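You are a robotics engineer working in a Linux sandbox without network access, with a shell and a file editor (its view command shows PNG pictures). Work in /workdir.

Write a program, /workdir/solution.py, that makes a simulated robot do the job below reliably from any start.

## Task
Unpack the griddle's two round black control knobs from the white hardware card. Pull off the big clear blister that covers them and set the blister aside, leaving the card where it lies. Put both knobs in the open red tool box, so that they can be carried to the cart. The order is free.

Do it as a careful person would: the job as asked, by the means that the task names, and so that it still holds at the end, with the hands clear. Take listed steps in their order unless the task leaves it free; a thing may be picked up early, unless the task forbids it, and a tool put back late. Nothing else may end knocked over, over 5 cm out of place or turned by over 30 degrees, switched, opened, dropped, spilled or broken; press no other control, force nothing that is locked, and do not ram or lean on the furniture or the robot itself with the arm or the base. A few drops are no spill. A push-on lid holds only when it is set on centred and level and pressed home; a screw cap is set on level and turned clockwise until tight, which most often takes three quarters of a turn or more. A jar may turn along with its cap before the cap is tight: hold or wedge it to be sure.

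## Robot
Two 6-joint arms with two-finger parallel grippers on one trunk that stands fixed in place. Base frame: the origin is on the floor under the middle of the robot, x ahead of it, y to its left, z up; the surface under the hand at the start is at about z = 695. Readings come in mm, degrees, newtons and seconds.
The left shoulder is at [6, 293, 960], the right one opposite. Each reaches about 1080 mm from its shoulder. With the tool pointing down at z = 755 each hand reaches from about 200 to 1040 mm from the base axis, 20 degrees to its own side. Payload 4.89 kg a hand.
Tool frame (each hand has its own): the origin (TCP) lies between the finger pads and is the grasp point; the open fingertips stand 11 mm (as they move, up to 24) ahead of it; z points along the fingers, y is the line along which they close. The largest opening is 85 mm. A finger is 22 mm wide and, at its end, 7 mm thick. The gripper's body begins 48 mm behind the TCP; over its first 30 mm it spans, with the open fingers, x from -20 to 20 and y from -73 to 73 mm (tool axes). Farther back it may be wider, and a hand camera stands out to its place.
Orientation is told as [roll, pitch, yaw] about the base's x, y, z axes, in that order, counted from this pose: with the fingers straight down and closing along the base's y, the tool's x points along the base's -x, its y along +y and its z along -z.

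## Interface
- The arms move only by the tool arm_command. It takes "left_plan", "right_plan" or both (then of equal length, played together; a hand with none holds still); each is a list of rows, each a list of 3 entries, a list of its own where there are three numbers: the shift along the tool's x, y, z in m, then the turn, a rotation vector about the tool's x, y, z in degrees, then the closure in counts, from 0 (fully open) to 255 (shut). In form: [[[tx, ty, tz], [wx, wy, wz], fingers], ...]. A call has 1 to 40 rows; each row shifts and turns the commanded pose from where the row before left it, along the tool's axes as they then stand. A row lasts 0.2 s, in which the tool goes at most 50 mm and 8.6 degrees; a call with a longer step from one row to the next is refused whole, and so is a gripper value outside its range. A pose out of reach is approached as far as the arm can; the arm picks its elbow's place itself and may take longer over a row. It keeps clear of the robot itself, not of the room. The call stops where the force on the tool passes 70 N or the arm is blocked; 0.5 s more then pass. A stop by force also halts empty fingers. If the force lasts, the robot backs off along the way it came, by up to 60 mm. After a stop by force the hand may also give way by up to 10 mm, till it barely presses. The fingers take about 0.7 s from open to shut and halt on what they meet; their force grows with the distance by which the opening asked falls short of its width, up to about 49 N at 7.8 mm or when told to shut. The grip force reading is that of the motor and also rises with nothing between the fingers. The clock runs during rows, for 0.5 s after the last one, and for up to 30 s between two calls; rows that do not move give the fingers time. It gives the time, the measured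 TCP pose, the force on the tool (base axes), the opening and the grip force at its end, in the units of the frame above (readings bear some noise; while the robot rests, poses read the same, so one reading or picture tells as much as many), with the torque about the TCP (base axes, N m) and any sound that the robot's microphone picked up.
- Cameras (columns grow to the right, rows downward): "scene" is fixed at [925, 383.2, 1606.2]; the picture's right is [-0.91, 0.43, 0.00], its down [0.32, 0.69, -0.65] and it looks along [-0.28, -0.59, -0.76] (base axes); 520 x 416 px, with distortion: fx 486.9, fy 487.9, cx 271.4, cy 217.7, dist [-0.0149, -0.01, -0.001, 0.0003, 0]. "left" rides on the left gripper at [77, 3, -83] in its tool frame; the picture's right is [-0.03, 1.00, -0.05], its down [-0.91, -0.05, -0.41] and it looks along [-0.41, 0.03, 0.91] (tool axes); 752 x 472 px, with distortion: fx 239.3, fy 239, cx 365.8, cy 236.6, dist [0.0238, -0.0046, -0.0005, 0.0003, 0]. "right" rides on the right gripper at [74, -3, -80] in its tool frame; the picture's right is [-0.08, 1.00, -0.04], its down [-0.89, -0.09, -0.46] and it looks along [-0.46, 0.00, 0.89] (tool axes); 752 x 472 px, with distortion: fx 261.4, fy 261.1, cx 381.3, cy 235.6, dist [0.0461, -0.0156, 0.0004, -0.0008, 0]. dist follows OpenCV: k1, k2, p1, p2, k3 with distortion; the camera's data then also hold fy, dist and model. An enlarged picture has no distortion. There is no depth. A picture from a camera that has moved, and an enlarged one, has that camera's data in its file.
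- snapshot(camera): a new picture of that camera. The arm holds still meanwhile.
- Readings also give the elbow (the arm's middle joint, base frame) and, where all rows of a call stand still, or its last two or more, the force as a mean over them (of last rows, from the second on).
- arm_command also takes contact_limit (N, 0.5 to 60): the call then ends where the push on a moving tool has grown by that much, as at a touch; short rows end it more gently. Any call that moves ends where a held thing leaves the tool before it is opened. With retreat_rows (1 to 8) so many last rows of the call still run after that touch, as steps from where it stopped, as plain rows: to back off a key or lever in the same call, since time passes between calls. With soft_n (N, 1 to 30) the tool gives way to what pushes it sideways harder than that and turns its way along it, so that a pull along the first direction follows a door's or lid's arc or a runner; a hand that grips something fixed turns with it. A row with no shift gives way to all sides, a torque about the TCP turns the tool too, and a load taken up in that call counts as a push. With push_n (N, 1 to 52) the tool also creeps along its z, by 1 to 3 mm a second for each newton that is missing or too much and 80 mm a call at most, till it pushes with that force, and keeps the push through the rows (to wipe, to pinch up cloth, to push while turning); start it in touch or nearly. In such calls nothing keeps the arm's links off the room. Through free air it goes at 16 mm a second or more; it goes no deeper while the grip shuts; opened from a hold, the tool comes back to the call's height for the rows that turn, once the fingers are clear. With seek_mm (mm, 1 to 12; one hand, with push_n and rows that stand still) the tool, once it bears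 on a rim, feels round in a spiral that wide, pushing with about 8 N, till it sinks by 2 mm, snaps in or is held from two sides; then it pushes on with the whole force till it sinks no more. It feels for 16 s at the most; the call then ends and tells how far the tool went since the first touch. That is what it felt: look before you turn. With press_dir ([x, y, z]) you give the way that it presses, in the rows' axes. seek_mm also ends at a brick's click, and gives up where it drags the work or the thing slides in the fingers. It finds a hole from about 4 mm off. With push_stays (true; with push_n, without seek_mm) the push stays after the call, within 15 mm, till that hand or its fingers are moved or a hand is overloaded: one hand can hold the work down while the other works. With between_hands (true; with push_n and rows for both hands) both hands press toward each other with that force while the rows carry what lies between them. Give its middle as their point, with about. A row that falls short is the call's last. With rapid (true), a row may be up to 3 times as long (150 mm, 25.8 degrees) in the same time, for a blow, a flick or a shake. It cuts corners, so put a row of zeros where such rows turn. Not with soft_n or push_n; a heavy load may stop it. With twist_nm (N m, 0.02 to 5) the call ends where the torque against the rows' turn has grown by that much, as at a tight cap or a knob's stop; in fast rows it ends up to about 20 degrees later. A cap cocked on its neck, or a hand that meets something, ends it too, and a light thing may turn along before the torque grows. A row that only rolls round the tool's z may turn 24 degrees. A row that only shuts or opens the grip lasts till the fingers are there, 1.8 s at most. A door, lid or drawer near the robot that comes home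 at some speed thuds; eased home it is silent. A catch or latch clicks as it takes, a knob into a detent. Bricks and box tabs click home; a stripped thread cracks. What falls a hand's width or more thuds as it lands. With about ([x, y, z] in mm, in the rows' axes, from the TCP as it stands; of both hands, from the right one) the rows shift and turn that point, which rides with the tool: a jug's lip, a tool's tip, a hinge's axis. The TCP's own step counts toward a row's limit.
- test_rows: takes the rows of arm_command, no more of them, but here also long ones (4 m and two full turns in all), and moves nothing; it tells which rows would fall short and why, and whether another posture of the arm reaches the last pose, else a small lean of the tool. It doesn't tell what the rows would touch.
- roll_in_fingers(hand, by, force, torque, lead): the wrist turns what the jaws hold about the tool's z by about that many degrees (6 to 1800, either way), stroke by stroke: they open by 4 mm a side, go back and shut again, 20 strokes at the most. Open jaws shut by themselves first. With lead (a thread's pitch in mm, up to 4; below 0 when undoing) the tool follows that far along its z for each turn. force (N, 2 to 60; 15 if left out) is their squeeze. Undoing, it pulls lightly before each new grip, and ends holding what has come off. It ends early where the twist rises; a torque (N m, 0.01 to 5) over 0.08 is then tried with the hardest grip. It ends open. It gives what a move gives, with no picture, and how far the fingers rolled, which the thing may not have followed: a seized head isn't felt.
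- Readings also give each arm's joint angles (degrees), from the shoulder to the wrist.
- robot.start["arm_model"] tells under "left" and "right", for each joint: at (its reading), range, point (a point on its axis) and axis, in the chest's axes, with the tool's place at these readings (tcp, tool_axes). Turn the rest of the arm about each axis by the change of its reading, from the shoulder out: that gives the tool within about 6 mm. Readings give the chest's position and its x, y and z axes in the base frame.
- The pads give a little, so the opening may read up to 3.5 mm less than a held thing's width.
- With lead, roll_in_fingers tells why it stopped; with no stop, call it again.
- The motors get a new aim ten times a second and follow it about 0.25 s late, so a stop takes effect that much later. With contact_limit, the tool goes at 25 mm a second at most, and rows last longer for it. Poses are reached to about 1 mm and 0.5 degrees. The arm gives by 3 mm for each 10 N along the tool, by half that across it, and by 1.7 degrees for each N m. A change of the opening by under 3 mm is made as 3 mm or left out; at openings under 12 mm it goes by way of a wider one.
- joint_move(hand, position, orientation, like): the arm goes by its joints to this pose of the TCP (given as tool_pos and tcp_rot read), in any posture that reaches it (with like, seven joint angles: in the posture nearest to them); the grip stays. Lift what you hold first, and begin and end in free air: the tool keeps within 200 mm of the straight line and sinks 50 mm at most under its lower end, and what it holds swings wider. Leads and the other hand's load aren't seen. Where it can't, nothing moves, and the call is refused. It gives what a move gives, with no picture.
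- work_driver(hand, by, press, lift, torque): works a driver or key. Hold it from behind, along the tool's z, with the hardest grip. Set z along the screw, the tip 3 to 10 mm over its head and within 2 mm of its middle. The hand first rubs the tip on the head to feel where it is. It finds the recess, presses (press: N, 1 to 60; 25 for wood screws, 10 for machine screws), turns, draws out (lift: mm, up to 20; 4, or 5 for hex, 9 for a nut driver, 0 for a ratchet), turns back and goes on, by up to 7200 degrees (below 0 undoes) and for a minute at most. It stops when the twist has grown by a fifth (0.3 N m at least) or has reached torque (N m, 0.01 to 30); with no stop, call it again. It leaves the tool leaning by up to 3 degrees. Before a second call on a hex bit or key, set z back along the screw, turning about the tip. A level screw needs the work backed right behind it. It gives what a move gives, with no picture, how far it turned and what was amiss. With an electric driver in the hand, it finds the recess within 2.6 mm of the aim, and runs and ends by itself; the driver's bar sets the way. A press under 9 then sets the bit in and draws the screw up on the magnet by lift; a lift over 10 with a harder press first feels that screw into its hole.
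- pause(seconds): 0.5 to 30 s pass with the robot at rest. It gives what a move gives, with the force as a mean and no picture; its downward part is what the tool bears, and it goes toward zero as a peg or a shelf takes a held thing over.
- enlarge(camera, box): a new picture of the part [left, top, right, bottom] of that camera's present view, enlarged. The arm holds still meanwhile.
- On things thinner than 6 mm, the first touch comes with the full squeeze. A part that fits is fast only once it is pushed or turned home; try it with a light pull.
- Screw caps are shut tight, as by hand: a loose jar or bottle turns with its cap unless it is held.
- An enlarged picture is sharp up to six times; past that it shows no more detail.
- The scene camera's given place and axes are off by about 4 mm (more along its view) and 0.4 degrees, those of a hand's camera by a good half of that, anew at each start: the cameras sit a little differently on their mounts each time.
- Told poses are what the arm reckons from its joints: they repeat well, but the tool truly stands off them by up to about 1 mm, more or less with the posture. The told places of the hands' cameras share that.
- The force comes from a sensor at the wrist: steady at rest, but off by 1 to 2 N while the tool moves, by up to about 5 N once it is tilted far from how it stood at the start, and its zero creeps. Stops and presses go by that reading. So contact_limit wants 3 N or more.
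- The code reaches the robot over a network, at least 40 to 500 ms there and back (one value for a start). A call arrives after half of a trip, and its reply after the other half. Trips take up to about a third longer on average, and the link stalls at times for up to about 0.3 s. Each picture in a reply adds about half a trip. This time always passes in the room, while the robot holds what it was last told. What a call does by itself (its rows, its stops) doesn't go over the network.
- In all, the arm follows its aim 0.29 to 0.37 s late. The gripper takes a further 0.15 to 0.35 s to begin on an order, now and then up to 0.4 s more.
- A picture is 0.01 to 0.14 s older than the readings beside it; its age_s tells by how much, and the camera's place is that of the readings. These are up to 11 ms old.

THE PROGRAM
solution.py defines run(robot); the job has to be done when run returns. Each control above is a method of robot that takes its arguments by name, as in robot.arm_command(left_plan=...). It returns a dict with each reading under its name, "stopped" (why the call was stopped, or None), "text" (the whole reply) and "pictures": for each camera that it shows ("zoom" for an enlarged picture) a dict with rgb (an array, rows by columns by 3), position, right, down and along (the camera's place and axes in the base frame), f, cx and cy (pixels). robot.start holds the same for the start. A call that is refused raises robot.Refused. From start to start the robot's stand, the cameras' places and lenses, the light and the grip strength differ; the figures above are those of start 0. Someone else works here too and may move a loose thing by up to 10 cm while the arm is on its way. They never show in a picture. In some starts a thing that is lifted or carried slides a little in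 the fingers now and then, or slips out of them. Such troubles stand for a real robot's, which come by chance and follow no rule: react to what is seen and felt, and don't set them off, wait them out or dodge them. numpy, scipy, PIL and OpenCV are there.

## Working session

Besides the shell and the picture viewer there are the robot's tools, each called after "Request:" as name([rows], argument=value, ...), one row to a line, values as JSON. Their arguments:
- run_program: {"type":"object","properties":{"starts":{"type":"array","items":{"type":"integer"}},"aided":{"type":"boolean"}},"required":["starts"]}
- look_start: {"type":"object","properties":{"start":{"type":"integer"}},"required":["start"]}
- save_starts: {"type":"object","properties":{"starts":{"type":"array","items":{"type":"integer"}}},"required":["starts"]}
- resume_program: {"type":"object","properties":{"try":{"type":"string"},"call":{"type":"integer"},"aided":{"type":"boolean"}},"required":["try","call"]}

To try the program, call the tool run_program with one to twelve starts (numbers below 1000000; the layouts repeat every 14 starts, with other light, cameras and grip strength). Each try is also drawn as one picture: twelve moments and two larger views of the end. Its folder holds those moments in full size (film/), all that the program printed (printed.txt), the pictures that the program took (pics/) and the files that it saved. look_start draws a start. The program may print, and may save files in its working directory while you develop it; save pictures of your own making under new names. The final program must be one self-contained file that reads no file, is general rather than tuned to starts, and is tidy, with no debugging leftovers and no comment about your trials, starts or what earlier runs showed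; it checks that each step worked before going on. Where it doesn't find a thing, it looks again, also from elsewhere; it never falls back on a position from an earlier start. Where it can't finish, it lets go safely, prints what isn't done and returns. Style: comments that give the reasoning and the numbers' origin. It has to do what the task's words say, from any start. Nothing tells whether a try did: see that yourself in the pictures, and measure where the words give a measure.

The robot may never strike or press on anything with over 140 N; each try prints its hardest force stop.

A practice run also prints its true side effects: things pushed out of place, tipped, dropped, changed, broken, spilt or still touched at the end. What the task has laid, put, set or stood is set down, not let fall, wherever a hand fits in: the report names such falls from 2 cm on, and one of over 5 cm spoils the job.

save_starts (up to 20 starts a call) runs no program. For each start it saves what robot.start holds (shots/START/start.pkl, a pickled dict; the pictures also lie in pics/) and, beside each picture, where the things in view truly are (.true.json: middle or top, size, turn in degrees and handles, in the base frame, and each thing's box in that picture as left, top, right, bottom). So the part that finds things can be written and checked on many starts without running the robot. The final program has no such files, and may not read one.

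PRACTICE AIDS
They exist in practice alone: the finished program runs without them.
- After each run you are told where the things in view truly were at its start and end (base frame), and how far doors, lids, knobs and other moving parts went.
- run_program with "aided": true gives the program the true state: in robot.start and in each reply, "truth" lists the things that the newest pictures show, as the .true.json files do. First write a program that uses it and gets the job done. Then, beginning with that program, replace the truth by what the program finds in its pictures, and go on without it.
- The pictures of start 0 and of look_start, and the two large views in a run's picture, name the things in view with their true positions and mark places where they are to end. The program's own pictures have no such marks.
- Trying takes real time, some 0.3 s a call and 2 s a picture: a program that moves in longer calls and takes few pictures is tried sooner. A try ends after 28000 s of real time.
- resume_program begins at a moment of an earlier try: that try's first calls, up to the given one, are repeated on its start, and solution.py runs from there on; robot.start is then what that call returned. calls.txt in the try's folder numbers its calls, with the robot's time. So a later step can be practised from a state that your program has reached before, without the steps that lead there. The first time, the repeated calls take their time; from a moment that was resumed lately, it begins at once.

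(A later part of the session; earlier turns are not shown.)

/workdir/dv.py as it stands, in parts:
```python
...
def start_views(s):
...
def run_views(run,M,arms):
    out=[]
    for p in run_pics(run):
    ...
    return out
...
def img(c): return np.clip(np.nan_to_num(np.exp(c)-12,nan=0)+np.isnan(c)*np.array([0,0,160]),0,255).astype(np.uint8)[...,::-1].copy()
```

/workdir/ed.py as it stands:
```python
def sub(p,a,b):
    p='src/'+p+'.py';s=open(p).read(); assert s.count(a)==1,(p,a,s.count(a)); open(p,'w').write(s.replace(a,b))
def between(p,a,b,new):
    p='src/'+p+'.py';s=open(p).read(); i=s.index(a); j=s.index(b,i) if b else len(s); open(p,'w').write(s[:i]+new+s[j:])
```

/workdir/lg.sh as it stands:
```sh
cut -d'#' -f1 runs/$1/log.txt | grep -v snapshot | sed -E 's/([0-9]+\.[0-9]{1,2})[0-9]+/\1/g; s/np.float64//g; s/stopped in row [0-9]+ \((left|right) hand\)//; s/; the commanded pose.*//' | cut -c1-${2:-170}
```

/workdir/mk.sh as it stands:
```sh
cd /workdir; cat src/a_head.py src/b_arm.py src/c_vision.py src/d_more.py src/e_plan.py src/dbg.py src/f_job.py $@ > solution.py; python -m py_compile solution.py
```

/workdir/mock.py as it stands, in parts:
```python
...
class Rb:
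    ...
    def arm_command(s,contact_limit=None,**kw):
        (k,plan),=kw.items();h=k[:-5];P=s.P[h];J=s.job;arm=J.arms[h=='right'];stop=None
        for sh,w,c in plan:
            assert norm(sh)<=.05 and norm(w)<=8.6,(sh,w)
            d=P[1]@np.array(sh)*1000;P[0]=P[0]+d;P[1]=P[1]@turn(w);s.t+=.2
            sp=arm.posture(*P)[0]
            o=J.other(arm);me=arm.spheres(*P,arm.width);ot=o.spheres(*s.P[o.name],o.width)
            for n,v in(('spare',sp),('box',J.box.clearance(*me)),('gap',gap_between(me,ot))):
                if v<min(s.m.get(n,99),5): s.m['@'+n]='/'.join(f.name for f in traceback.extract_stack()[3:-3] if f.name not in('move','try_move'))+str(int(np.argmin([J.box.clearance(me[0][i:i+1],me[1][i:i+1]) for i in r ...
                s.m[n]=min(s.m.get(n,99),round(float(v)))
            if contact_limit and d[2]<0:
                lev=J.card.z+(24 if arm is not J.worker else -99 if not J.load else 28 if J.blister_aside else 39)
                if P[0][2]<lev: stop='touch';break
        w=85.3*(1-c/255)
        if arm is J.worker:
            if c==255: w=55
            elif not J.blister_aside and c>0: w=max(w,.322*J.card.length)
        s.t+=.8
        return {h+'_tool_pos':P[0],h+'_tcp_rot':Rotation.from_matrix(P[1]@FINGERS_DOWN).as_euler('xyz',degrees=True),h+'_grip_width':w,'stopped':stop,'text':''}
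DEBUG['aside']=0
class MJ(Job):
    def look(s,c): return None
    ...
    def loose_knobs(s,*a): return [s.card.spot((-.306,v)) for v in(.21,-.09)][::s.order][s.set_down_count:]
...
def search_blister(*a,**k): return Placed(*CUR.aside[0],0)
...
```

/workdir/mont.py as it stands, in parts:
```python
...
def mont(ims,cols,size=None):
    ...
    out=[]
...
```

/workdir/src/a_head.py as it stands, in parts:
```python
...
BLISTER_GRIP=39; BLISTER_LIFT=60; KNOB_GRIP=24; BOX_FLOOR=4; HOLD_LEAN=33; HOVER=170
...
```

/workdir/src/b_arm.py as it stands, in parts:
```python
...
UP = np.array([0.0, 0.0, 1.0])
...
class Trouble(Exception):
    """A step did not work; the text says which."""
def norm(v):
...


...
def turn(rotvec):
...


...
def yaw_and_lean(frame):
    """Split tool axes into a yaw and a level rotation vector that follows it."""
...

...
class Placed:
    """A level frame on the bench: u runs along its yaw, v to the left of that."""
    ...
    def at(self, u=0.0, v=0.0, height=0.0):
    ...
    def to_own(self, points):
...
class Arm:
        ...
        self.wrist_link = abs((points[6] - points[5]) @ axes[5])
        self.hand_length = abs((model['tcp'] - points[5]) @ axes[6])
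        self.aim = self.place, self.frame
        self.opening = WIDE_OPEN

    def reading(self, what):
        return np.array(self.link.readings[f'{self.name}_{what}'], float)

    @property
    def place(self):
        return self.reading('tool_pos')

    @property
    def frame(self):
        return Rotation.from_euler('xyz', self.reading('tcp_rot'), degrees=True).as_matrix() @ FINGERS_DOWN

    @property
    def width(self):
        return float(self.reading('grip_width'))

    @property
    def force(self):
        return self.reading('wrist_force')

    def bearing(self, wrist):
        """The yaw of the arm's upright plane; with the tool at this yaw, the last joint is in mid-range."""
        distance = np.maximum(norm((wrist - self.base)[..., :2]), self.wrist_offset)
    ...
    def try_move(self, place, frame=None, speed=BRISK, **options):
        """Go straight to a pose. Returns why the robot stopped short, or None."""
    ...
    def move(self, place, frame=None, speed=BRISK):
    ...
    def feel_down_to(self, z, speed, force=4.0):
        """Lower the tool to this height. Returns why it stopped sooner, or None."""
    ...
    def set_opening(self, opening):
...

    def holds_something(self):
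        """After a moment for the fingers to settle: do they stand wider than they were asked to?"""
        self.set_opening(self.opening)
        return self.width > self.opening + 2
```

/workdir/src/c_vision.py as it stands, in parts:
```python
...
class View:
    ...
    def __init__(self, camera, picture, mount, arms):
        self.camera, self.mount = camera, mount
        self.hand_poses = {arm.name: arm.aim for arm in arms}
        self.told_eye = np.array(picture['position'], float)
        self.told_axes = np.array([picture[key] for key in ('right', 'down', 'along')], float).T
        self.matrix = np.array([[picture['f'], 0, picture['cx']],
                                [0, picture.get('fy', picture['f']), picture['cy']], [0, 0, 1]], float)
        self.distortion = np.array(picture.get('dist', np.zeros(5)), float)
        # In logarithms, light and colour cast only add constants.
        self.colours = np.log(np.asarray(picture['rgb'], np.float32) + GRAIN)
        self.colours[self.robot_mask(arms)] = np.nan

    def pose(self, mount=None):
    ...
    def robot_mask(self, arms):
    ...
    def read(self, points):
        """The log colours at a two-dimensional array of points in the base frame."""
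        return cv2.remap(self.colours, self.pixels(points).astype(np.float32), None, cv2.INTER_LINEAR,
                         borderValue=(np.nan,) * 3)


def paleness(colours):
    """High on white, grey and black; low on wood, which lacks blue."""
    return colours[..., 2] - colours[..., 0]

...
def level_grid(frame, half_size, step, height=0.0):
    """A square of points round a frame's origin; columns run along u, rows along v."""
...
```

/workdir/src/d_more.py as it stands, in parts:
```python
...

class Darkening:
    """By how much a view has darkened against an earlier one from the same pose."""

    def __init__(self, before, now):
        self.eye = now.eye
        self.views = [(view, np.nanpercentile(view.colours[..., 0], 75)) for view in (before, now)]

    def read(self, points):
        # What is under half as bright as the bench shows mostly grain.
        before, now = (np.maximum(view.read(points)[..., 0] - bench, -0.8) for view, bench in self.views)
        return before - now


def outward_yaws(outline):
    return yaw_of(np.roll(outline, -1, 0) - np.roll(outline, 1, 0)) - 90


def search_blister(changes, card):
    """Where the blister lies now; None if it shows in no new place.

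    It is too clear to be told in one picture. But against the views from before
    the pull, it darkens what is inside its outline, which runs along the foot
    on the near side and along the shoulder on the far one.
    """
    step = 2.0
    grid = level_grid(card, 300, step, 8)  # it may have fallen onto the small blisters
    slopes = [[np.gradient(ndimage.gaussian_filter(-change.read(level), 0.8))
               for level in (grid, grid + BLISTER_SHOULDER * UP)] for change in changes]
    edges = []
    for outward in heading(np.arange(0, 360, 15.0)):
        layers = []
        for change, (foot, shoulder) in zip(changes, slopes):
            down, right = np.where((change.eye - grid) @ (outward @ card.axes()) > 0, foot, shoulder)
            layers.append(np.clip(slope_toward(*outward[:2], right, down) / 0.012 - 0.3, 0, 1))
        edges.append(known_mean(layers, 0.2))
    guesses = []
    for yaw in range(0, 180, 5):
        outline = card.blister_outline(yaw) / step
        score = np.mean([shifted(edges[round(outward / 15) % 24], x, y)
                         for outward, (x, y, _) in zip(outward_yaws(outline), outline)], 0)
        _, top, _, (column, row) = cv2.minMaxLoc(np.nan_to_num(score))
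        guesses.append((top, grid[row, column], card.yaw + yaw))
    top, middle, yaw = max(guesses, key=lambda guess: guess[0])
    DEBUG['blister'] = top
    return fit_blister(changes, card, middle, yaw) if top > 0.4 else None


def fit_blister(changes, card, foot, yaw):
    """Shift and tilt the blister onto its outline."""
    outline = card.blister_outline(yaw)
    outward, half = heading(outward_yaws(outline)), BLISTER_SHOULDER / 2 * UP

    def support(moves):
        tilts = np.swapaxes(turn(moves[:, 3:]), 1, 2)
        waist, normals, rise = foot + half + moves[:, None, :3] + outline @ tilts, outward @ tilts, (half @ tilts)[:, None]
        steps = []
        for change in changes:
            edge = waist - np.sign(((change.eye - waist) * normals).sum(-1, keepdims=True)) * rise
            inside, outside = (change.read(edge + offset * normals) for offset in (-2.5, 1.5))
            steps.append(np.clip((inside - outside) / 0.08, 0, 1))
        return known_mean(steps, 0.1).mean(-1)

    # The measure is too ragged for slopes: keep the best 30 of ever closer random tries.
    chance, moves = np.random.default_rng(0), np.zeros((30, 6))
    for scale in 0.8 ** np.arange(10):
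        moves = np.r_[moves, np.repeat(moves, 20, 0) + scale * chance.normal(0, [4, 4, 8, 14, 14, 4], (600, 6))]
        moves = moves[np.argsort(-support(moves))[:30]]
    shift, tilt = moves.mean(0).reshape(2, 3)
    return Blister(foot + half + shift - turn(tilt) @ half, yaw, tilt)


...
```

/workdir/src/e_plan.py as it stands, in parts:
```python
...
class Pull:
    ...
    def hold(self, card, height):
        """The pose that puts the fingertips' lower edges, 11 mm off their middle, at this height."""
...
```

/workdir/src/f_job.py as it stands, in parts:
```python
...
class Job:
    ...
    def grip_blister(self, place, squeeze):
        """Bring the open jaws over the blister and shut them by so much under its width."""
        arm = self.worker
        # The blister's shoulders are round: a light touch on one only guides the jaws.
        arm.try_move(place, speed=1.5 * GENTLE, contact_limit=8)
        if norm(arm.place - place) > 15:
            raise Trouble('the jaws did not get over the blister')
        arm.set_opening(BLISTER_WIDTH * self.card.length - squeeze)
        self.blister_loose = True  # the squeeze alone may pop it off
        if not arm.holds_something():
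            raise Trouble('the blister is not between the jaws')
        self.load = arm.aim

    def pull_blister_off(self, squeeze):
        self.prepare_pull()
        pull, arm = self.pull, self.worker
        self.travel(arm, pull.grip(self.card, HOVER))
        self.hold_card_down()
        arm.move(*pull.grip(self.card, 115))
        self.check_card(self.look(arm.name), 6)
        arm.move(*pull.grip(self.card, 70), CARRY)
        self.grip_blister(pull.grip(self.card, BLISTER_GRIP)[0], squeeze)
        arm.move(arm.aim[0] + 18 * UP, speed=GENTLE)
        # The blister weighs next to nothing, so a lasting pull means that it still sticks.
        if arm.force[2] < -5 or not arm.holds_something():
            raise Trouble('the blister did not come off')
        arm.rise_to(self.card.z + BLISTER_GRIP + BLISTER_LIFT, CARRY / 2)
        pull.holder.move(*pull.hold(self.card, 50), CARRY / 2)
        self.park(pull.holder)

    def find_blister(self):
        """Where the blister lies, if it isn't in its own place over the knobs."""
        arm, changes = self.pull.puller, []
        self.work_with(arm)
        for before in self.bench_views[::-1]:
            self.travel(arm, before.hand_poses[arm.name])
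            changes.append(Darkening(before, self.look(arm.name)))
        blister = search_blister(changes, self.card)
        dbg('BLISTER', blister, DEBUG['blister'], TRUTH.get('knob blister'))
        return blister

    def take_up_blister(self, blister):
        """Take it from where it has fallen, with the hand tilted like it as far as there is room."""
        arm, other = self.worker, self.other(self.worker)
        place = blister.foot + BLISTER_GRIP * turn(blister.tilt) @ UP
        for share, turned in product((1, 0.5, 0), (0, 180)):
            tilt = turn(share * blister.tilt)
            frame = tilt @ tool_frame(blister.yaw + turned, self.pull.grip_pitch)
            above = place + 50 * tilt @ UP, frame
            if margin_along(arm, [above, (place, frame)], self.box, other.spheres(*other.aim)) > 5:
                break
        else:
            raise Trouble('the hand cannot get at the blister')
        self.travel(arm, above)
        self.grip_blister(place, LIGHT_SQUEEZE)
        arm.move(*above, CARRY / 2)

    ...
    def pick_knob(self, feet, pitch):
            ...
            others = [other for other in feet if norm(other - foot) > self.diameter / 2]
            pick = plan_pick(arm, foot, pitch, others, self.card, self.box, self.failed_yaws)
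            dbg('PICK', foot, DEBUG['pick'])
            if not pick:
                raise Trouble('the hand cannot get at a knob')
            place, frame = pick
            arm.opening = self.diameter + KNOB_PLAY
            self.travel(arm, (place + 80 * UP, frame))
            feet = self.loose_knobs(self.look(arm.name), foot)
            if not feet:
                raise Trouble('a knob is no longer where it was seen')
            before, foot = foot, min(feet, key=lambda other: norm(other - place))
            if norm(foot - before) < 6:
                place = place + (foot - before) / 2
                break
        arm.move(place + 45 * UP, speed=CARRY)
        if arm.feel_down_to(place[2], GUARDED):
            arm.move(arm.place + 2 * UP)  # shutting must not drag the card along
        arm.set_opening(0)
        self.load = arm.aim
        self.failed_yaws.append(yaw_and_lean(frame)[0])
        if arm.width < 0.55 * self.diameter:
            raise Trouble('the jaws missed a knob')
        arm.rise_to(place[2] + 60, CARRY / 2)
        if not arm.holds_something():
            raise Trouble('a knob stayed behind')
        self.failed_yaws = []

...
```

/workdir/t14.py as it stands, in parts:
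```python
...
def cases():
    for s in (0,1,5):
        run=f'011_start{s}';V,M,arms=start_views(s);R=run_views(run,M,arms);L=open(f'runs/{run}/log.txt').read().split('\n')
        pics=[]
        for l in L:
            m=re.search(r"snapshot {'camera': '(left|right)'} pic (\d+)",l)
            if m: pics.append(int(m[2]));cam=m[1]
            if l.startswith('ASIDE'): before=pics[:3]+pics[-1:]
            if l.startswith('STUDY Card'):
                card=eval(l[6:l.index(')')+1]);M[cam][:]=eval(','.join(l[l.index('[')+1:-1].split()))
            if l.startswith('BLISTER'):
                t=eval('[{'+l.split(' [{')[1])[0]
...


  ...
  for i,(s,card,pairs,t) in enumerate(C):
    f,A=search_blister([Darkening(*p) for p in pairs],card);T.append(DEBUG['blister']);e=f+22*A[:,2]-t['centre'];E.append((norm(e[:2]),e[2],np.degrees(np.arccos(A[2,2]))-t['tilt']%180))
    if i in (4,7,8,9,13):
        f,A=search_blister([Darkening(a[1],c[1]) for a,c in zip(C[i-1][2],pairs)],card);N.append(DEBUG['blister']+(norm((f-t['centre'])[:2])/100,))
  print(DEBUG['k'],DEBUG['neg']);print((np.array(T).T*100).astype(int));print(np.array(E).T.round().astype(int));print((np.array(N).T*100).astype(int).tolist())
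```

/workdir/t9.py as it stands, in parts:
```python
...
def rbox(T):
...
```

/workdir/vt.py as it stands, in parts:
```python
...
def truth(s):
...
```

```bash
cd /workdir && python t13.py 012_start1 012_start8 012_start2 | cut -c1-150; grep -n -E "^(PICK|DOWN|knobs|in box|DROP|SETDOWN)" runs/012_start8/log.txt | sed -E 's/([0-9]+\.[0-9]{1,2})[0-9]+/\1/g' | head -32
```

```text
012_start1
  S  0.99 [ 0.1 -0.3 -0.5  0.  -0.  -0. ]
  TOUCH 3.0069
  S  0.99 [ 0.2  0.5 -1.4  0.  -0.  -0. ]
  DROP 0.34351
 BL [474, 487, 822, 278, 17, -5, 0.7, 0.63] [472.0, 481.0, 848.0] -173.0 tilt 20 [808.0, 888.0]
     55 861.2 [-0.5, -1.6, 4.2] 75.2 5.3   
     56 861.2 [-0.5, -0.8, 4.5] 75.2 5.4   
 BL [475, 487, 822, 278, 15, -8, 0.7, 0.61] [472.0, 482.0, 848.0] -172.0 tilt 20 [808.0, 888.0]
     73 860.8 [-1.9, -2.2, 7.1] 73.6 7.7   
     74 860.7 [-1.7, -1.3, 6.8] 73.6 8.3   
 BL [475, 488, 821, 278, 16, -5, 2, 0.59] [473.0, 482.0, 848.0] -171.0 tilt 20 [808.0, 887.0]
     91 858.0 [-0.6, -0.2, 4.5] 75.6 7.0   
     92 857.9 [-0.6, 0.3, 4.9] 75.6 7.2   
     93 904.3 [0.0, 0.5, 0.5] 75.2 4.5   
     94 905.8 [0.0, 0.0, 1.4] 75.2 4.4   
     95 906.1 [-0.3, 0.1, 0.7] 75.2 4.9   
 BL [390, 696, 808, 278, 5, -0.9, -0.4, 0.61] [390.0, 694.0, 831.0] -173.0 tilt 0 [807.0, 855.0]
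  DROP k 0.966
012_start8
  S  0.99 [ 0.6  0.6  0.3 -0.   0.1  0. ]
  TOUCH 1.2194
  S  1.0 [ 0.6  0.9  0.1 -0.   0.1  0. ]
  DROP 0.08562
 BL [631, -13, 780, 217, -7, -0.3, -2, 0.54] [630.0, -10.0, 805.0] 126.0 tilt 3 [778.0, 832.0]
     54 819.9 [0.5, 0.2, -0.5] 79.2 51.7   
     55 819.9 [0.6, 0.4, -0.3] 79.2 52.5   
     56 868.9 [0.6, -0.7, -0.9] 79.2 52.3   
     57 877.2 [0.0, -0.5, -1.0] 77.2 39.9   
     58 878.2 [-0.3, -0.6, -1.1] 77.2 40.4   
  DROP k 0.411
012_start2
  S  1.0 [-2.1 -0.8 -0.5  0.  -0.1 -0. ]
  TOUCH 0.0639
  S  0.99 [-2.2 -0.6 -1.2  0.  -0.1 -0. ]
 BL [0.4] [667.0, -72.0, 791.0] 138.0 tilt 0 [768.0, 814.0]
  S  1.0 [-1.9 -0.8 -0.3  0.  -0.1 -0. ]
  TOUCH 0.4520
  S  0.99 [-1.9 -0.5 -1.1  0.  -0.1 -0.1]
  DROP 0.00037
 BL [648, -65, 771, 224, -10, -6, 1, 0.57] [647.0, -63.0, 801.0] 135.0 tilt 21 [767.0, 836.0]
     101 814.8 [-2.1, 2.0, 10.1] 70.8 10.4   
     102 814.8 [-1.7, 1.5, 10.3] 70.8 10.2   
 BL [645, -65, 770, 224, -12, -3, 2, 0.62] [646.0, -62.0, 801.0] 135.0 tilt 21 [767.0, 836.0]
     119 814.1 [-3.1, 1.8, 11.3] 71.5 13.2   
     120 814.1 [-2.8, 1.4, 11.2] 71.2 12.9   
 BL [647, -67, 772, 224, -12, -5, 3, 0.62] [646.0, -64.0, 801.0] 136.0 tilt 21 [767.0, 836.0]
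     136 810.9 [-1.5, 1.2, 1.7] 85.6 0.4 : TOUCH 
     137 816.9 [-4.4, 2.4, 12.8] 71.5 11.5   
     138 816.9 [-4.2, 2.1, 12.6] 71.5 10.8   
     139 857.6 [-0.9, 1.4, -0.5] 70.3 5.6   
     140 864.9 [-0.4, -0.1, -0.4] 70.3 6.2   
     141 863.8 [-0.9, 0.5, -0.2] 70.3 5.8   
 BL [774, 79, 768, 149, 8, -2, 2, 0.65] [775.0, 77.0, 789.0] -122.0 tilt 0 [766.0, 812.0]
     159 964.5 [-0.8, 0.8, -0.7] 83.2 0.1   
  DROP k 0.864
50:DROP 0.08
76:SETDOWN 3.59
82:knobs [[598.7, -44.7, 777.1], [652.7, 6.3, 777.1]] [(0.98, 0.72), (0.92, 0.87)]
83:DOWN left 0 [-24.9 138.   28. ] [19, 6]
86:PICK [598.7 -44.7 777.1] [128. 146.  14.  17.  77.  68.]
90:knobs [[597.7, -45.7, 777.1]] [(0.89, 0.98)]
99:DROP k 0.41
108:in box [] []
114:in box [] []
118:knobs [[652.7, 7.8, 777.1], [757.7, 7.8, 777.1]] [(0.92, 0.84), (0.66, 0.79)]
119:DOWN left 0 [-24.9 138.   28. ] [19, 6]
120:PICK [652.7   7.8 777.1] [68. 78. 51. 34. 86. 16.]
124:knobs [[654.7, 8.3, 777.1]] [(0.78, 0.77)]
139:SETDOWN -1.00
149:in box [[886.7, 58.5, 780.1]] [(0.89, 0)]
155:in box [[886.7, 57.0, 780.1]] [(0.90, 0)]
159:knobs [[755.2, 9.2, 777.1]] [(0.69, 1.01)]
162:knobs [[749.7, 8.2, 777.1], [887.7, 56.2, 777.1]] [(0.81, 0.74), (0.68, 0.72)]
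163:DOWN left 30 [-4.9 42.  28. ] [17, 3]
164:PICK [755.2   9.2 777.1] [ -0.  21.  inf  70. 131.  61.]
168:knobs [[884.7, 57.7, 777.1]] [(0.68, 1.29)]
175:in box [[886.7, 57.0, 780.1]] [(0.90, 0)]
179:knobs [[758.5, 6.4, 777.1]] [(0.66, 0.83)]
182:knobs [[750.0, 8.4, 777.1], [883.5, 54.9, 777.1]] [(0.82, 0.73), (0.68, 0.72)]
183:DOWN left 30 [-4.9 42.  28. ] [17, 3]
184:PICK [758.5   6.4 777.1] [  1.  11.  inf  70. 133.  60.]
188:knobs [[885.0, 56.4, 777.1]] [(0.70, 1.16)]
195:in box [[886.7, 57.0, 780.1]] [(0.89, 0)]
199:knobs [[757.0, 7.9, 777.1]] [(0.65, 0.77)]
202:knobs [[750.0, 8.4, 777.1], [888.0, 56.4, 777.1]] [(0.81, 0.73), (0.68, 0.68)]
203:DOWN left 30 [-4.9 42.  28. ] [17, 3]
204:PICK [757.    7.9 777.1] [ -0.  19.  inf  72. 134.  63.]
```

```bash
cd /workdir && grep -n snapshot runs/012_start8/log.txt | awk -F: '$1>110 && $1<170' | sed "s/snapshot {'camera': //" | tr '\n' ';'; cat > t12.py <<'E'
from dv import *
V,M,arms=start_views(8);R=run_views('012_start8',M,arms)
I=eval(sys.argv[1])
print([t for t in R[I[1]].truth if t['name']=='control knob'][0])
F=Placed(759,9,777,0)
ims=[img(R[i].read(level_grid(F,100,.5,8)))[::-1] for i in I[:3]]
cv2.imwrite('v/a.png',mont(ims+[R[I[2]].rgb[...,::-1]],4,(330,330)))
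E
```

```text
111:89 221.2 'left'} pic 17;112:90 221.2 'scene'} pic 18;117:93 230.1 'left'} pic 19;123:96 236.9 'left'} pic 20;132:104 258.3 'left'} pic 21;133:105 258.3 'scene'} pic 22;146:116 285.8 'left'} pic 23;147:117 285.8 'scene'} pic 24;152:120 293.9 'left'} pic 25;153:121 293.9 'scene'} pic 26;158:124 302.8 'left'} pic 27;161:126 308.8 'left'} pic 28;167:129 320.9 'left'} pic 29;
```

```bash
cd /workdir && python t12.py "27,28,29"
```

```text
{'name': 'control knob', 'centre': [759.0, 9.0, 797.0], 'size': [64.0, 60.0, 42.0], 'yaw': 12.0, 'tilt': 142, 'foot_top_z': [761.0, 833.0]}
```

View /workdir/v/a.png

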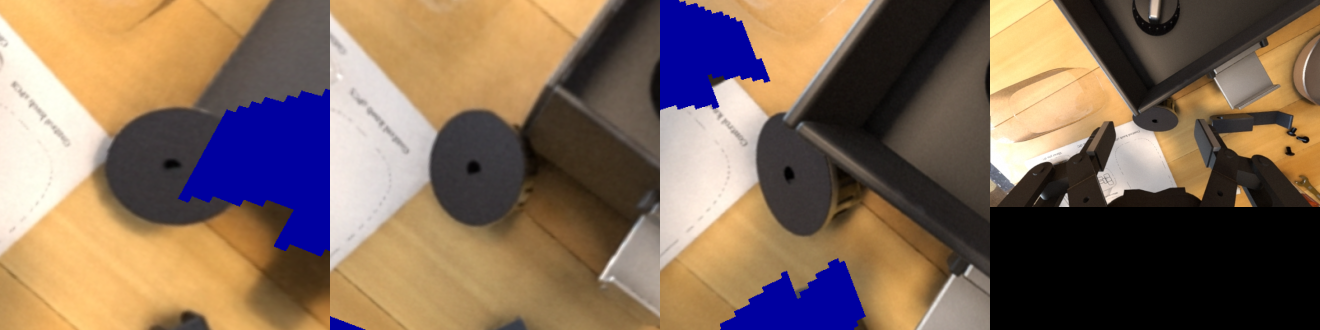

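```bash
cd /workdir && sh lg.sh 012_start2 150 | sed -n 26,37p | cut -c1-140; python - <<'E'
from ed import *
sub('c_vision','''        self.colours[self.robot_mask(arms)] = np.nan
''','''        self.usual_red = np.percentile(self.colours[..., 0], 75)  # that of the bench, near enough
        self.colours[self.robot_mask(arms)] = np.nan
''')
sub('c_vision','''                         borderValue=(np.nan,) * 3)
''','''                         borderValue=(np.nan,) * 3)

    def shade(self, points):
        """How much darker than the bench the points are. Beyond 0.8, half as bright, there is mostly grain."""
        return np.minimum(self.usual_red - self.read(points)[..., 0], 0.8)
''')
between('d_more','class Darkening','def outward_yaws(','')
sub('d_more','def search_blister(changes, card)','def search_blister(pairs, card)')
sub('d_more','''    It is too clear to be told in one picture. But against the views from before
    the pull, it darkens what is inside its outline, which runs along the foot
    on the near side and along the shoulder on the far one.
''','''    It is too clear to be told in one picture, so each pair holds two views from
    the same pose, before the pull and now. It shades what is inside its outline,
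    which runs along the foot on the near side and along the shoulder on the far one.
''')
sub('d_more','-change.read(level), 0.8))','before.shade(level) - now.shade(level), 0.8))')
sub('d_more','UP)] for change in changes]','UP)] for before, now in pairs]')
sub('d_more','for change, (foot, shoulder) in zip(changes, slopes)','for (_, now), (foot, shoulder) in zip(pairs, slopes)')
sub('d_more','(change.eye - grid)','(now.eye - grid)')
sub('d_more','fit_blister(changes, card, middle','fit_blister(pairs, card, middle')
sub('d_more','def fit_blister(changes','def fit_blister(pairs')
sub('d_more','''        for change in changes:
            edge = waist - np.sign(((change.eye - waist) * normals).sum(-1, keepdims=True)) * rise
            inside, outside = (change.read(edge + offset * normals) for offset in (-2.5, 1.5))
''','''        for before, now in pairs:
            edge = waist - np.sign(((now.eye - waist) * normals).sum(-1, keepdims=True)) * rise
            inside, outside = (now.shade(at) - before.shade(at) for at in (edge - 2.5 * normals, edge + 1.5 * normals))
''')
between('b_arm','    def holds_something',None,'''    @property
    def squeeze(self):
        return float(self.reading('grip_force'))

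    def holds_something(self):
        """Give the fingers a moment to settle. Empty, they then read under 2 N unless they meet."""
        self.set_opening(self.opening)
        return self.squeeze > 3 and self.width > 10


''')
sub('f_job','''        if not arm.holds_something():
            raise Trouble('the blister is not between the jaws')
''','''        if not arm.holds_something():
            raise Trouble('the blister is not between the jaws')
        if arm.squeeze < 14:  # the pads lie higher up, where it is narrower
            arm.set_opening(arm.opening - 3)
''')
sub('f_job','''        pull.holder.move(*pull.hold(self.card, 50), CARRY / 2)
''','''        # The robot may take the card under both pads for a held thing, and stop as they leave it.
        pull.holder.try_move(*pull.hold(self.card, 10), GUARDED)
        pull.holder.move(*pull.hold(self.card, 50), CARRY)
''')
sub('f_job','place = blister.foot + BLISTER_GRIP * turn(blister.tilt) @ UP','place = blister.foot + (BLISTER_GRIP - 4) * turn(blister.tilt) @ UP  # deeper, for its height is less sure')
sub('f_job','''            feet = self.loose_knobs(self.look(arm.name), foot)
            if not feet:
''','''            view = self.look(arm.name)
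            feet = self.loose_knobs(view, foot)
            # From so near, a knob that lies tilted has no round outline, but its place is still black.
            if all(norm(other - foot) > self.diameter / 2 for other in feet):
                if (view.shade(level_grid(Placed(*foot, 0), 15, 3, 18)) > 0.5).mean() > 0.6:
                    feet.append(foot)
            if not feet:
''')
sub('f_job','''        if arm.feel_down_to(place[2], GUARDED):
''','''        if arm.feel_down_to(place[2], GUARDED):
            if arm.place[2] > place[2] + 25:
                self.failed_yaws.append(yaw_and_lean(frame)[0])
                raise Trouble('the jaws did not get over a knob')
''')
s=open('mock.py').read().replace("h+'_grip_width':w,","h+'_grip_width':w,h+'_grip_force':30*(w>85.3*(1-c/255)+1),");open('mock.py','w').write(s)
E
sh mk.sh src/x_drop.py; python lint.py; python mock.py 0 1 0
```

```text
STUDY Card(x=621.34, y=-16.69, z=766.40, yaw=138.43, length=228.12) 0.99 [-2.2 -0.6 -1.2  0.  -0.1 -0. ]
24 57.4 r 6 [664.3, -72.7, 882.2] [-0.2, 0.2, -131.8] F [-0.5, 1.0, -0.6] w 85.2 0.1  
card Card(x=623.01, y=-15.56, z=766.40, yaw=138.35, length=228.12) [0.9, 0.9] 2.21
26 59.7 r 6 [665.8, -71.2, 837.9] [-0.1, 0.2, -131.8] F [0.0, 0.9, -0.5] w 85.2 0.1  
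27 62.6 r 11 [665.8, -71.3, 806.8] [-0.1, 0.2, -131.8] F [-0.7, 1.1, -0.6] w 85.2 0.1  
28 64.2 r 1 [666.6, -72.3, 807.5] [0.1, 0.2, -131.8] F [1.5, -1.4, 1.3] w 73.6 21.9  
29 65.1 r 1 [666.5, -72.1, 807.5] [0.1, 0.2, -131.8] F [1.3, -0.9, 1.2] w 73.6 21.8  
30 67.6 r 9 [666.3, -71.1, 824.6] [0.0, 0.3, -131.8] F [-0.6, 0.7, -0.8] w 73.6 22.2 heard: pop 
31 68.5 r 1 [666.3, -71.1, 824.4] [0.0, 0.2, -131.8] F [-0.4, 0.7, -0.7] w 73.6 21.8  
32 70.8 r 8 [665.7, -71.6, 866.9] [0.0, 0.2, -131.8] F [-0.5, 0.1, -1.0] w 73.6 22.2  
33 72.3 l 9 [568.8, -37.2, 813.1] [0.1, -33.2, -41.5] F [1.4, -0.8, -1.7] w 44.9 1.1 : the held thing left the tool
34 73.2 r 1 [666.0, -71.6, 866.5] [0.0, 0.2, -131.8] F [-0.4, 0.1, -1.2] w 73.6 21.8  
undefined Darkening find_blister
unused globals set()
unknown attrs {'Refused', 'start'}
unused attrs {'__init__'}
long [18, 749, 1047, 1048, 1051, 1168, 1509]
0 0 ok {'spare': 6, 'box': 21, 'gap': 12} [('right', 90, 0, 0)] [('r', 10, [-12, 21]), ('r', 0, [None, 21])] 190 3.3
Counter({'ok': 1})
```

```bash
cd /workdir && python - <<'E'
from ed import *
sub('f_job','arm, changes = self.pull.puller, []','arm, pairs = self.pull.puller, []')
sub('f_job','changes.append(Darkening(before, self.look(arm.name)))','pairs.append((before, self.look(arm.name)))')
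sub('f_job','search_blister(changes,','search_blister(pairs,')
s=open('t14.py').read().replace('Darkening(*p)','p').replace('Darkening(','(').replace("f,A=search_blister([p for p in pairs],card)","b=search_blister(pairs,card);f,A=b.foot,turn(b.tilt)").replace("f,A=search_blister([(a","search_blister([(a").replace("DEBUG['blister']+(norm((f-t['centre'])[:2])/100,)","DEBUG['blister']");open('t14.py','w').write(s)
E
sh mk.sh src/x_drop.py; python lint.py; python t14.py "[(1,0)]"
```

```text
unused globals set()
unknown attrs {'start', 'Refused'}
unused attrs {'__init__'}
long [18, 749, 1047, 1048, 1051, 1168, 1509]
1 0
[52 72 73 68 71 53 53 54 49 45 56 50 50 49]
[[  9   3   1   0   1   2   2   0   1   3   2   1   1   0]
 [ -5   4  -1  -5  -4  -7  -6  -5  -9 -12  -3  -3   8   5]
 [-34  -1  -3   3   3   0  -5   1   2  -1  -1 -18  13  17]]
[34, 26, 32, 31, 31]
```

Request:
run_program(starts=[8,9,10,13], aided=true)

```text
start 8: the program ran to its end; ended at 453 s after 183 calls; force stops 0; side effects: none; picture: runs/013_start8/film.png
truly, at the start (base frame, mm): hardware card middle [586.0, 43.0, 792.0], turned 132.0 degrees; control knob middle [598.0, -45.0, 799.0], turned 132.0 degrees; tool box middle [1015.0, -6.0, 839.0], turned -37.0 degrees; control knob middle [654.0, 7.0, 799.0], turned 142.0 degrees; lid middle [703.0, -247.0, 875.0], turned -138.0 degrees; shear pin blister middle [590.0, 140.0, 787.0], turned 132.0 degrees; shear pin middle [593.0, 139.0, 783.0], turned -49.0 degrees; spice jar middle [703.0, -247.0, 829.0], turned -138.0 degrees; cross screwdriver middle [553.0, -275.0, 793.0], turned 82.0 degrees; penlight battery middle [647.0, -184.0, 784.0], turned 36.0 degrees; knob blister middle [624.0, -21.0, 801.0],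 turned 132.0 degrees; instruction sheet middle [401.0, -167.0, 777.0], its own corners [[583.0, -136.0, 777.0], [417.0, 16.0, 777.0], [220.0, -198.0, 777.0], [386.0, -350.0, 777.0]], 100% lying open; penlight battery middle [697.0, -159.0, 784.0], turned 18.0 degrees; cotter pin blister middle [640.0, 85.0, 782.0], turned 132.0 degrees; sprung leg of the cotter pin middle [639.0, 86.0, 779.0], turned to -0.0 degrees (shut 0.0, open 12.0); cotter pin middle [641.0, 85.0, 779.0], turned -25.0 degrees
truly, at the end (base frame, mm): hardware card middle [586.0, 43.0, 792.0], turned 132.0 degrees; control knob middle [980.0, 16.0, 801.0], turned 111.0 degrees; tool box middle [1015.0, -6.0, 839.0], turned -37.0 degrees; control knob middle [892.0, 55.0, 801.0], turned -81.0 degrees; pliers middle [600.0, -368.0, 784.0], turned 70.0 degrees
truly, parts that move: sprung leg of the cotter pin turns from 0 (shut) to 12 (open) degrees: -0 at the start, -0 to -0 on the way, -0 at the end; left tool box latch turns from 0 (shut) to 80 (open) degrees: 80 at the start, 80 to 80 on the way, 80 at the end; right tool box latch turns from 0 (shut) to 80 (open) degrees: 80 at the start, 80 to 80 on the way, 80 at the end; tool box lid turns from 0 (shut) to 105 (open) degrees: 105 at the start, 105 to 105 on the way, 105 at the end
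Trying again: test drop.
Trying again: test drop.
Trying again: test drop.
Done.

start 9: the program ran to its end; ended at 365 s after 170 calls; force stops 0; side effects: control knob was dropped, not set down; control knob was let fall 9 cm into its place; picture: runs/013_start9/film.png
truly, at the start (base frame, mm): hardware card middle [476.0, 476.0, 800.0], turned -169.0 degrees; control knob middle [557.0, 442.0, 807.0], turned -169.0 degrees; tool box middle [818.0, 742.0, 856.0], turned -3.0 degrees; control knob middle [543.0, 511.0, 807.0], turned -121.0 degrees; left tool box latch middle [697.0, 614.0, 887.0], turned to 80.0 degrees (shut 0.0, open 80.0); knob blister middle [550.0, 477.0, 810.0], turned -169.0 degrees; cotter pin blister middle [468.0, 543.0, 790.0], turned -169.0 degrees; cotter pin middle [468.0, 544.0, 786.0], turned 37.0 degrees; sprung leg of the cotter pin middle [466.0, 543.0, 786.0], turned to -0.0 degrees (shut 0.0, open 12.0); salt mill middle [328.0, 687.0, 881.0], turned -12.0 degrees; instruction sheet middle [443.0, 184.0, 784.0], its own corners [[562.0, 331.0, 785.0], [330.0, 335.0, 785.0], [325.0, 36.0, 784.0], [556.0, 32.0, 784.0]], 100% lying open; shear pin blister middle [396.0, 529.0, 795.0], turned -169.0 degrees; shear pin middle [398.0, 530.0, 791.0], turned 10.0 degrees; cross screwdriver middle [638.0, 182.0, 801.0], turned 107.0 degrees; tank hook middle [737.0, 531.0, 799.0], turned 114.0 degrees; penlight battery middle [657.0, 370.0, 792.0], turned 112.0 degrees
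truly, at the end (base frame, mm): hardware card middle [480.0, 477.0, 800.0], turned -169.0 degrees; control knob middle [704.0, 771.0, 810.0], turned -124.0 degrees; tool box middle [813.0, 757.0, 856.0], turned -6.0 degrees; control knob middle [869.0, 598.0, 806.0], turned 69.0 degrees; shear pin blister middle [399.0, 529.0, 795.0], turned -169.0 degrees; salt mill middle [328.0, 687.0, 881.0], turned -12.0 degrees; shear pin middle [401.0, 531.0, 792.0], turned 10.0 degrees; cotter pin blister middle [471.0, 544.0, 790.0], turned -169.0 degrees; sprung leg of the cotter pin middle [470.0, 544.0, 786.0], turned to -0.0 degrees (shut 0.0, open 12.0); cotter pin middle [472.0, 545.0, 786.0], turned 6.0 degrees; left tool box latch middle [685.0, 636.0, 887.0], turned to 80.0 degrees (shut 0.0, open 80.0); knob blister middle [495.0, 684.0, 809.0], turned -139.0 degrees
truly, parts that move: left tool box latch turns from 0 (shut) to 80 (open) degrees: 80 at the start, 80 to 80 on the way, 80 at the end; sprung leg of the cotter pin turns from 0 (shut) to 12 (open) degrees: -0 at the start, -0 to -0 on the way, -0 at the end; tool box lid turns from 0 (shut) to 105 (open) degrees: 105 at the start, 105 to 105 on the way, 105 at the end; right tool box latch turns from 0 (shut) to 80 (open) degrees: 80 at the start, 80 to 80 on the way, 80 at the end
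Trying again: test drop.
Trying again: test drop.
Trying again: a knob slipped out of the fingers.
Trying again: test drop.
Trying again: the hand cannot get at a knob.
Trying again: the hand cannot get at a knob.
Trying again: the hand cannot get at a knob.
Done.

start 10: the program ran to its end; ended at 350 s after 156 calls; force stops 0; side effects: control knob was dropped, not set down; control knob was let fall 13 cm into its place; picture: runs/013_start10/film.png
truly, at the start (base frame, mm): hardware card middle [579.0, 13.0, 719.0], turned 129.0 degrees; control knob middle [585.0, -67.0, 724.0], turned 96.0 degrees; tool box middle [988.0, -47.0, 768.0], turned -43.0 degrees; control knob middle [635.0, -27.0, 724.0], turned 133.0 degrees; cross screwdriver middle [518.0, -248.0, 719.0], turned 53.0 degrees; shear pin blister middle [588.0, 100.0, 714.0], turned 129.0 degrees; shear pin middle [590.0, 99.0, 711.0], turned -53.0 degrees; knob blister middle [610.0, -47.0, 727.0], turned 129.0 degrees; penlight battery middle [635.0, -170.0, 711.0], turned 42.0 degrees
truly, at the end (base frame, mm): hardware card middle [582.0, 11.0, 719.0], turned 129.0 degrees; control knob middle [890.0, 36.0, 727.0], turned -149.0 degrees; tool box middle [988.0, -47.0, 768.0], turned -43.0 degrees; control knob middle [870.0, -10.0, 739.0], turned 136.0 degrees; lid middle [786.0, -617.0, 969.0], turned 136.0 degrees; pliers middle [598.0, -318.0, 712.0], turned 47.0 degrees
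truly, parts that move: left tool box latch turns from 0 (shut) to 80 (open) degrees: 80 at the start, 80 to 80 on the way, 80 at the end; sprung leg of the cotter pin turns from 0 (shut) to 12 (open) degrees: -0 at the start, -0 to -0 on the way, -0 at the end; right tool box latch turns from 0 (shut) to 80 (open) degrees: 80 at the start, 80 to 80 on the way, 80 at the end; tool box lid turns from 0 (shut) to 105 (open) degrees: 105 at the start, 105 to 105 on the way, 105 at the end
Trying again: test drop.
Trying again: test drop.
Trying again: test drop.
Done.

start 13: the program ran to its end; ended at 258 s after 122 calls; force stops 0; side effects: control knob was dropped, not set down; control knob was let fall 14 cm into its place; picture: runs/013_start13/film.png
truly, at the start (base frame, mm): hardware card middle [459.0, 466.0, 798.0], turned 178.0 degrees; control knob middle [526.0, 407.0, 805.0], turned 123.0 degrees; tool box middle [827.0, 718.0, 856.0], turned -1.0 degrees; control knob middle [535.0, 485.0, 805.0], turned -178.0 degrees; salt shaker middle [528.0, 679.0, 830.0], turned -59.0 degrees; shear pin blister middle [391.0, 538.0, 793.0], turned 178.0 degrees; instruction sheet middle [448.0, 175.0, 783.0], its own corners [[566.0, 321.0, 783.0], [336.0, 326.0, 783.0], [329.0, 28.0, 783.0], [559.0, 23.0, 783.0]], 100% lying open; shear pin middle [393.0, 540.0, 790.0], turned -3.0 degrees; cotter pin blister middle [467.0, 535.0, 788.0], turned 178.0 degrees; sprung leg of the cotter pin middle [465.0, 536.0, 785.0], turned to -0.0 degrees (shut 0.0, open 12.0); cotter pin middle [467.0, 536.0, 785.0], turned 24.0 degrees; knob blister middle [533.0, 449.0, 807.0], turned 178.0 degrees; left tool box latch middle [705.0, 585.0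, 887.0], turned to 80.0 degrees (shut 0.0, open 80.0); cross screwdriver middle [633.0, 194.0, 799.0], turned 112.0 degrees
truly, at the end (base frame, mm): hardware card middle [459.0, 468.0, 798.0], turned 178.0 degrees; control knob middle [687.0, 773.0, 809.0], turned 164.0 degrees; tool box middle [827.0, 718.0, 856.0], turned -1.0 degrees; control knob middle [789.0, 715.0, 809.0], turned 90.0 degrees; shear pin middle [393.0, 541.0, 790.0], turned -3.0 degrees; left tool box latch middle [705.0, 585.0, 887.0], turned to 80.0 degrees (shut 0.0, open 80.0); knob blister middle [404.0, 667.0, 806.0], turned 169.0 degrees; salt shaker middle [528.0, 679.0, 830.0], turned -59.0 degrees
truly, parts that move: sprung leg of the cotter pin turns from 0 (shut) to 12 (open) degrees: -0 at the start, -0 to -0 on the way, -0 at the end; left tool box latch turns from 0 (shut) to 80 (open) degrees: 80 at the start, 80 to 80 on the way, 80 at the end; tool box lid turns from 0 (shut) to 105 (open) degrees: 105 at the start, 105 to 105 on the way, 105 at the end; right tool box latch turns from 0 (shut) to 80 (open) degrees: 80 at the start, 80 to 80 on the way, 80 at the end
Trying again: test drop.
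Trying again: test drop.
Done.
```

```bash
cd /workdir; n=$(grep -n "DROP k" runs/013_start9/log.txt | head -1 | cut -d: -f1); tail -n +$n runs/013_start9/log.txt | grep -v snapshot | sed -E 's/([0-9]+\.[0-9]{1,2})[0-9]+/\1/g; s/([0-9]{2,})\.[0-9]+/\1/g; s/# \[\([^)]*\), /#/; s/stopped in row [0-9]+ \((left|right) hand\)//; s/; the commanded pose[^#]*//' | grep -v "^[0-9]* [0-9]* l .* w 85 " | cut -c1-190 | head -70
```

```text
DROP k -0.03
box Box(x=817, y=743, z=783, yaw=87, width=207, length=406, height=137) [0.9, 0.9] 2.72
in box [] []
box Box(x=818, y=743, z=783, yaw=87, width=207, length=406, height=137) [0.9, 0.9] 0.72
in box [] []
knobs [[561, 443, 784], [546, 512, 784]] [(0.89, 0.52), (0.88, 0.61)]
DOWN left 0 [ -2.8 113  28. ] [24, None]
PICK [561 443 784] [130. 140.  19.  14.  72.  73.]
92 210 l 11 [559, 444, 955] [-0.7, 0.1, 71] F [0.0, 0.4, 0.1] w 77 0.1  #([560, 443, 807], 0), ([547, 512, 807], 0)]
93 212 l 6 [560, 444, 889] [-0.7, 0.1, 71] F [0.2, -0.2, 0.5] w 77 0.2  #([560, 443, 807], 0), ([547, 512, 807], 0)]
knobs [[561, 444, 784]] [(0.81, 0.69)]
95 214 l 6 [560, 444, 854] [-0.7, 0.1, 71] F [-0.1, -0.1, 1.0] w 77 0.1  #([560, 443, 807], 0), ([547, 512, 807], 0)]
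96 217 l 9 [560, 444, 809] [-0.7, 0.1, 71] F [0.3, 0.4, 1.0] w 77 0.1  #([560, 443, 807], 0), ([547, 512, 807], 0)]
97 219 l 1 [561, 443, 812] [-0.2, 0.0, 71] F [-0.2, 0.1, 5.6] w 56 82  #([561, 443, 807], 0), ([547, 512, 807], 0)]
98 222 l 9 [560, 443, 869] [-0.5, 0.1, 71] F [0.3, -0.1, -0.8] w 56 81  #([560, 443, 864], 0), ([547, 512, 807], 0)]
99 223 l 1 [560, 443, 869] [-0.5, 0.1, 71] F [0.1, -0.4, -0.5] w 56 82  #([560, 443, 864], 0), ([547, 512, 807], 0)]
100 225 l 8 [559, 444, 971] [-0.5, 0.0, 71] F [-0.5, 0.1, -0.3] w 56 82  #([559, 444, 966], 0), ([547, 512, 807], 0)]
101 230 l 17 [704, 747, 971] [0.1, 0.5, 147] F [0.4, -0.4, -0.5] w 56 82  #([705, 747, 966], 1), ([547, 512, 807], 0)]
box Box(x=815, y=743, z=783, yaw=87, width=207, length=406, height=137) [0.8, 0.6] 4.79
104 234 l 27 [704, 746, 911] [0.2, 0.5, 147] F [0.2, -0.2, 0.5] w 37 1.7 : the held thing left the tool#([708, 750, 810], 0), ([547, 512, 807], 0)]
105 236 l 7 [705, 746, 970] [-0.2, 0.1, 147] F [0.2, -0.4, -0.1] w 0.0 68  #([708, 750, 810], 0), ([547, 512, 807], 0)]
106 237 l 1 [705, 746, 969] [-0.1, 0.1, 147] F [0.0, -0.2, -0.1] w 0.0 68  #([708, 750, 810], 0), ([547, 512, 807], 0)]
107 238 l 1 [705, 746, 969] [-0.2, 0.1, 147] F [0.2, -0.2, -0.2] w 0.0 68  #([708, 750, 810], 0), ([547, 512, 807], 0)]
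108 239 l 1 [705, 746, 969] [-0.2, 0.1, 147] F [-0.2, -0.2, 0.0] w 14 0.0  #([708, 750, 810], 0), ([547, 512, 807], 0)]
box Box(x=816, y=743, z=783, yaw=87, width=207, length=406, height=137) [0.9, 0.9] 3.39
in box [[706, 750, 787]] [(0.68, 0)]
box Box(x=818, y=743, z=783, yaw=87, width=207, length=406, height=137) [0.9, 0.9] 0.87
in box [[706, 750, 787], [616, 825, 787]] [(0.90, 0), (0.50, 0)]
knobs [[546, 512, 784]] [(0.88, 0.68)]
DOWN left 10 [-2.8 -6.6 28. ] [23, None]
PICK [546 512 784] [ 73.  88.  inf  35. 106.  16.]
118 258 l 7 [547, 512, 954] [-0.2, 9.9, 31] F [0.0, -0.8, 0.6] w 78 0.1  #([708, 750, 810], 0), ([547, 512, 807], 0)]
119 260 l 6 [546, 512, 888] [-0.2, 9.8, 31] F [0.2, -0.4, 1.4] w 78 0.1  #([708, 750, 810], 0), ([547, 512, 807], 0)]
knobs [[548, 513, 784]] [(0.82, 0.69)]
121 263 l 6 [547, 512, 853] [-0.2, 9.8, 31] F [0.4, 0.0, 1.0] w 78 0.1  #([708, 750, 810], 0), ([547, 512, 807], 0)]
122 265 l 9 [547, 512, 808] [-0.2, 9.9, 31] F [0.1, -0.2, 1.1] w 78 0.1  #([708, 750, 810], 0), ([547, 512, 807], 0)]
123 268 l 1 [548, 512, 811] [0.3, 9.7, 31] F [1.7, -1.1, 8.3] w 60 66  #([708, 750, 810], 0), ([547, 513, 808], 2)]
124 271 l 9 [547, 512, 868] [0.0, 9.8, 31] F [0.3, -0.2, -0.3] w 54 80  #([708, 750, 810], 0), ([547, 512, 832], 0)]
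125 272 l 1 [547, 512, 868] [0.0, 9.8, 31] F [0.2, -0.3, -0.2] w 54 80  #([708, 750, 810], 0), ([547, 512, 832], 0)]
126 274 l 7 [547, 512, 970] [0.0, 9.8, 31] F [-0.5, -0.1, 0.5] w 54 80  #([708, 750, 810], 0), ([547, 512, 934], 0)]
127 278 l 16 [697, 635, 970] [0.2, 2.3, -52] F [-1.8, -4.7, -0.5] w 53 80  #([704, 771, 810], 0), ([700, 632, 934], 8)]
DROP k 0.53
box Box(x=811, y=759, z=783, yaw=83, width=207, length=406, height=137) [0.9, 0.6] 32
in box [[707, 778, 787]] [(0.67, 0)]
box Box(x=814, y=758, z=783, yaw=83, width=207, length=406, height=137) [0.9, 0.9] 4.21
in box [[702, 770, 787]] [(0.90, 0)]
knobs [] []
knobs [[868, 598, 784], [702, 766, 784]] [(0.67, 0.46), (0.65, 0.36)]
knobs [[866, 596, 784], [707, 767, 784]] [(0.72, 0.52), (0.68, 0.71)]
DOWN left 0 [-22  17  28. ] [25, None]
PICK [868 598 784] [-45. -20.  inf 348. 415. 332.]
box Box(x=814, y=757, z=783, yaw=83, width=207, length=406, height=137) [0.9, 0.9] 4.19
in box [[702, 772, 787]] [(0.90, 0)]
knobs [] []
knobs [[702, 766, 784], [870, 597, 784]] [(0.65, 0.37), (0.64, 0.45)]
knobs [[867, 596, 784], [707, 767, 784]] [(0.71, 0.52), (0.67, 0.71)]
DOWN left 0 [-22  17  28. ] [25, None]
PICK [870 597 784] [-44. -20.  inf 349. 417. 333.]
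box Box(x=814, y=758, z=783, yaw=83, width=207, length=406, height=137) [0.9, 0.9] 4.24
in box [[704, 772, 787]] [(0.90, 0)]
knobs [] []
knobs [[868, 598, 784], [700, 766, 784]] [(0.66, 0.46), (0.66, 0.33)]
knobs [[866, 596, 784], [705, 768, 784]] [(0.68, 0.53), (0.67, 0.73)]
DOWN left 0 [-22  17  28. ] [25, None]
PICK [868 598 784] [-45. -20.  inf 348. 415. 332.]
```

```bash
cd /workdir && python - <<'E'
from dv import *
from t9 import rbox
for s in range(14):
    T=truth(s);b=rbox(T)
    for n in('left','right'):
        for t in T.get(n+' tool box latch',[])[:1]:
            o=b.to_own(t['centre']);print(s,n[0],round(o[0]+b.width/2),round(o[1]/b.length*2,2),t['size'],np.round((np.array(t['foot_top_z'])-b.z)/b.height,2),round(b.length/2),end=' | ')
E
```

```text
Traceback (most recent call last):
  File "<stdin>", line 7, in <module>
KeyError: 'size'
```

```bash
cd /workdir && python - <<'E'
from dv import *
from t9 import rbox
for s in range(14):
    T=truth(s);b=rbox(T)
    for n in('left','right'):
        for t in T.get(n+' tool box latch',[])[:1]:
            o=b.to_own(t['centre']);print(s,n[0],round(o[0]+b.width/2),round(o[1]/b.length*2,2),round(o[2]/b.height,2),round(b.length/2),end=' | ')
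V,M,arms=start_views(9);R=run_views('013_start9',M,arms);b=rbox(truth(9))
cv2.imwrite('v/a.png',img(R[4].read(b.at(np.arange(100,-100,-1)[:,None]-b.width/2,np.arange(-300,300)[None,:],b.height*.78))))
E
```

```text
0 l -26 0.56 0.76 194 | 1 l -26 0.56 0.76 203 | 2 l -24 0.56 0.76 224 | 5 l -25 0.56 0.76 191 | 5 r -23 -0.56 0.76 191 | 6 l -26 0.56 0.76 213 | 9 l -27 0.56 0.76 204 | 11 l -25 0.56 0.77 188 | 12 l -26 0.56 0.76 224 | 13 l -27 0.56 0.75 212 | 
```

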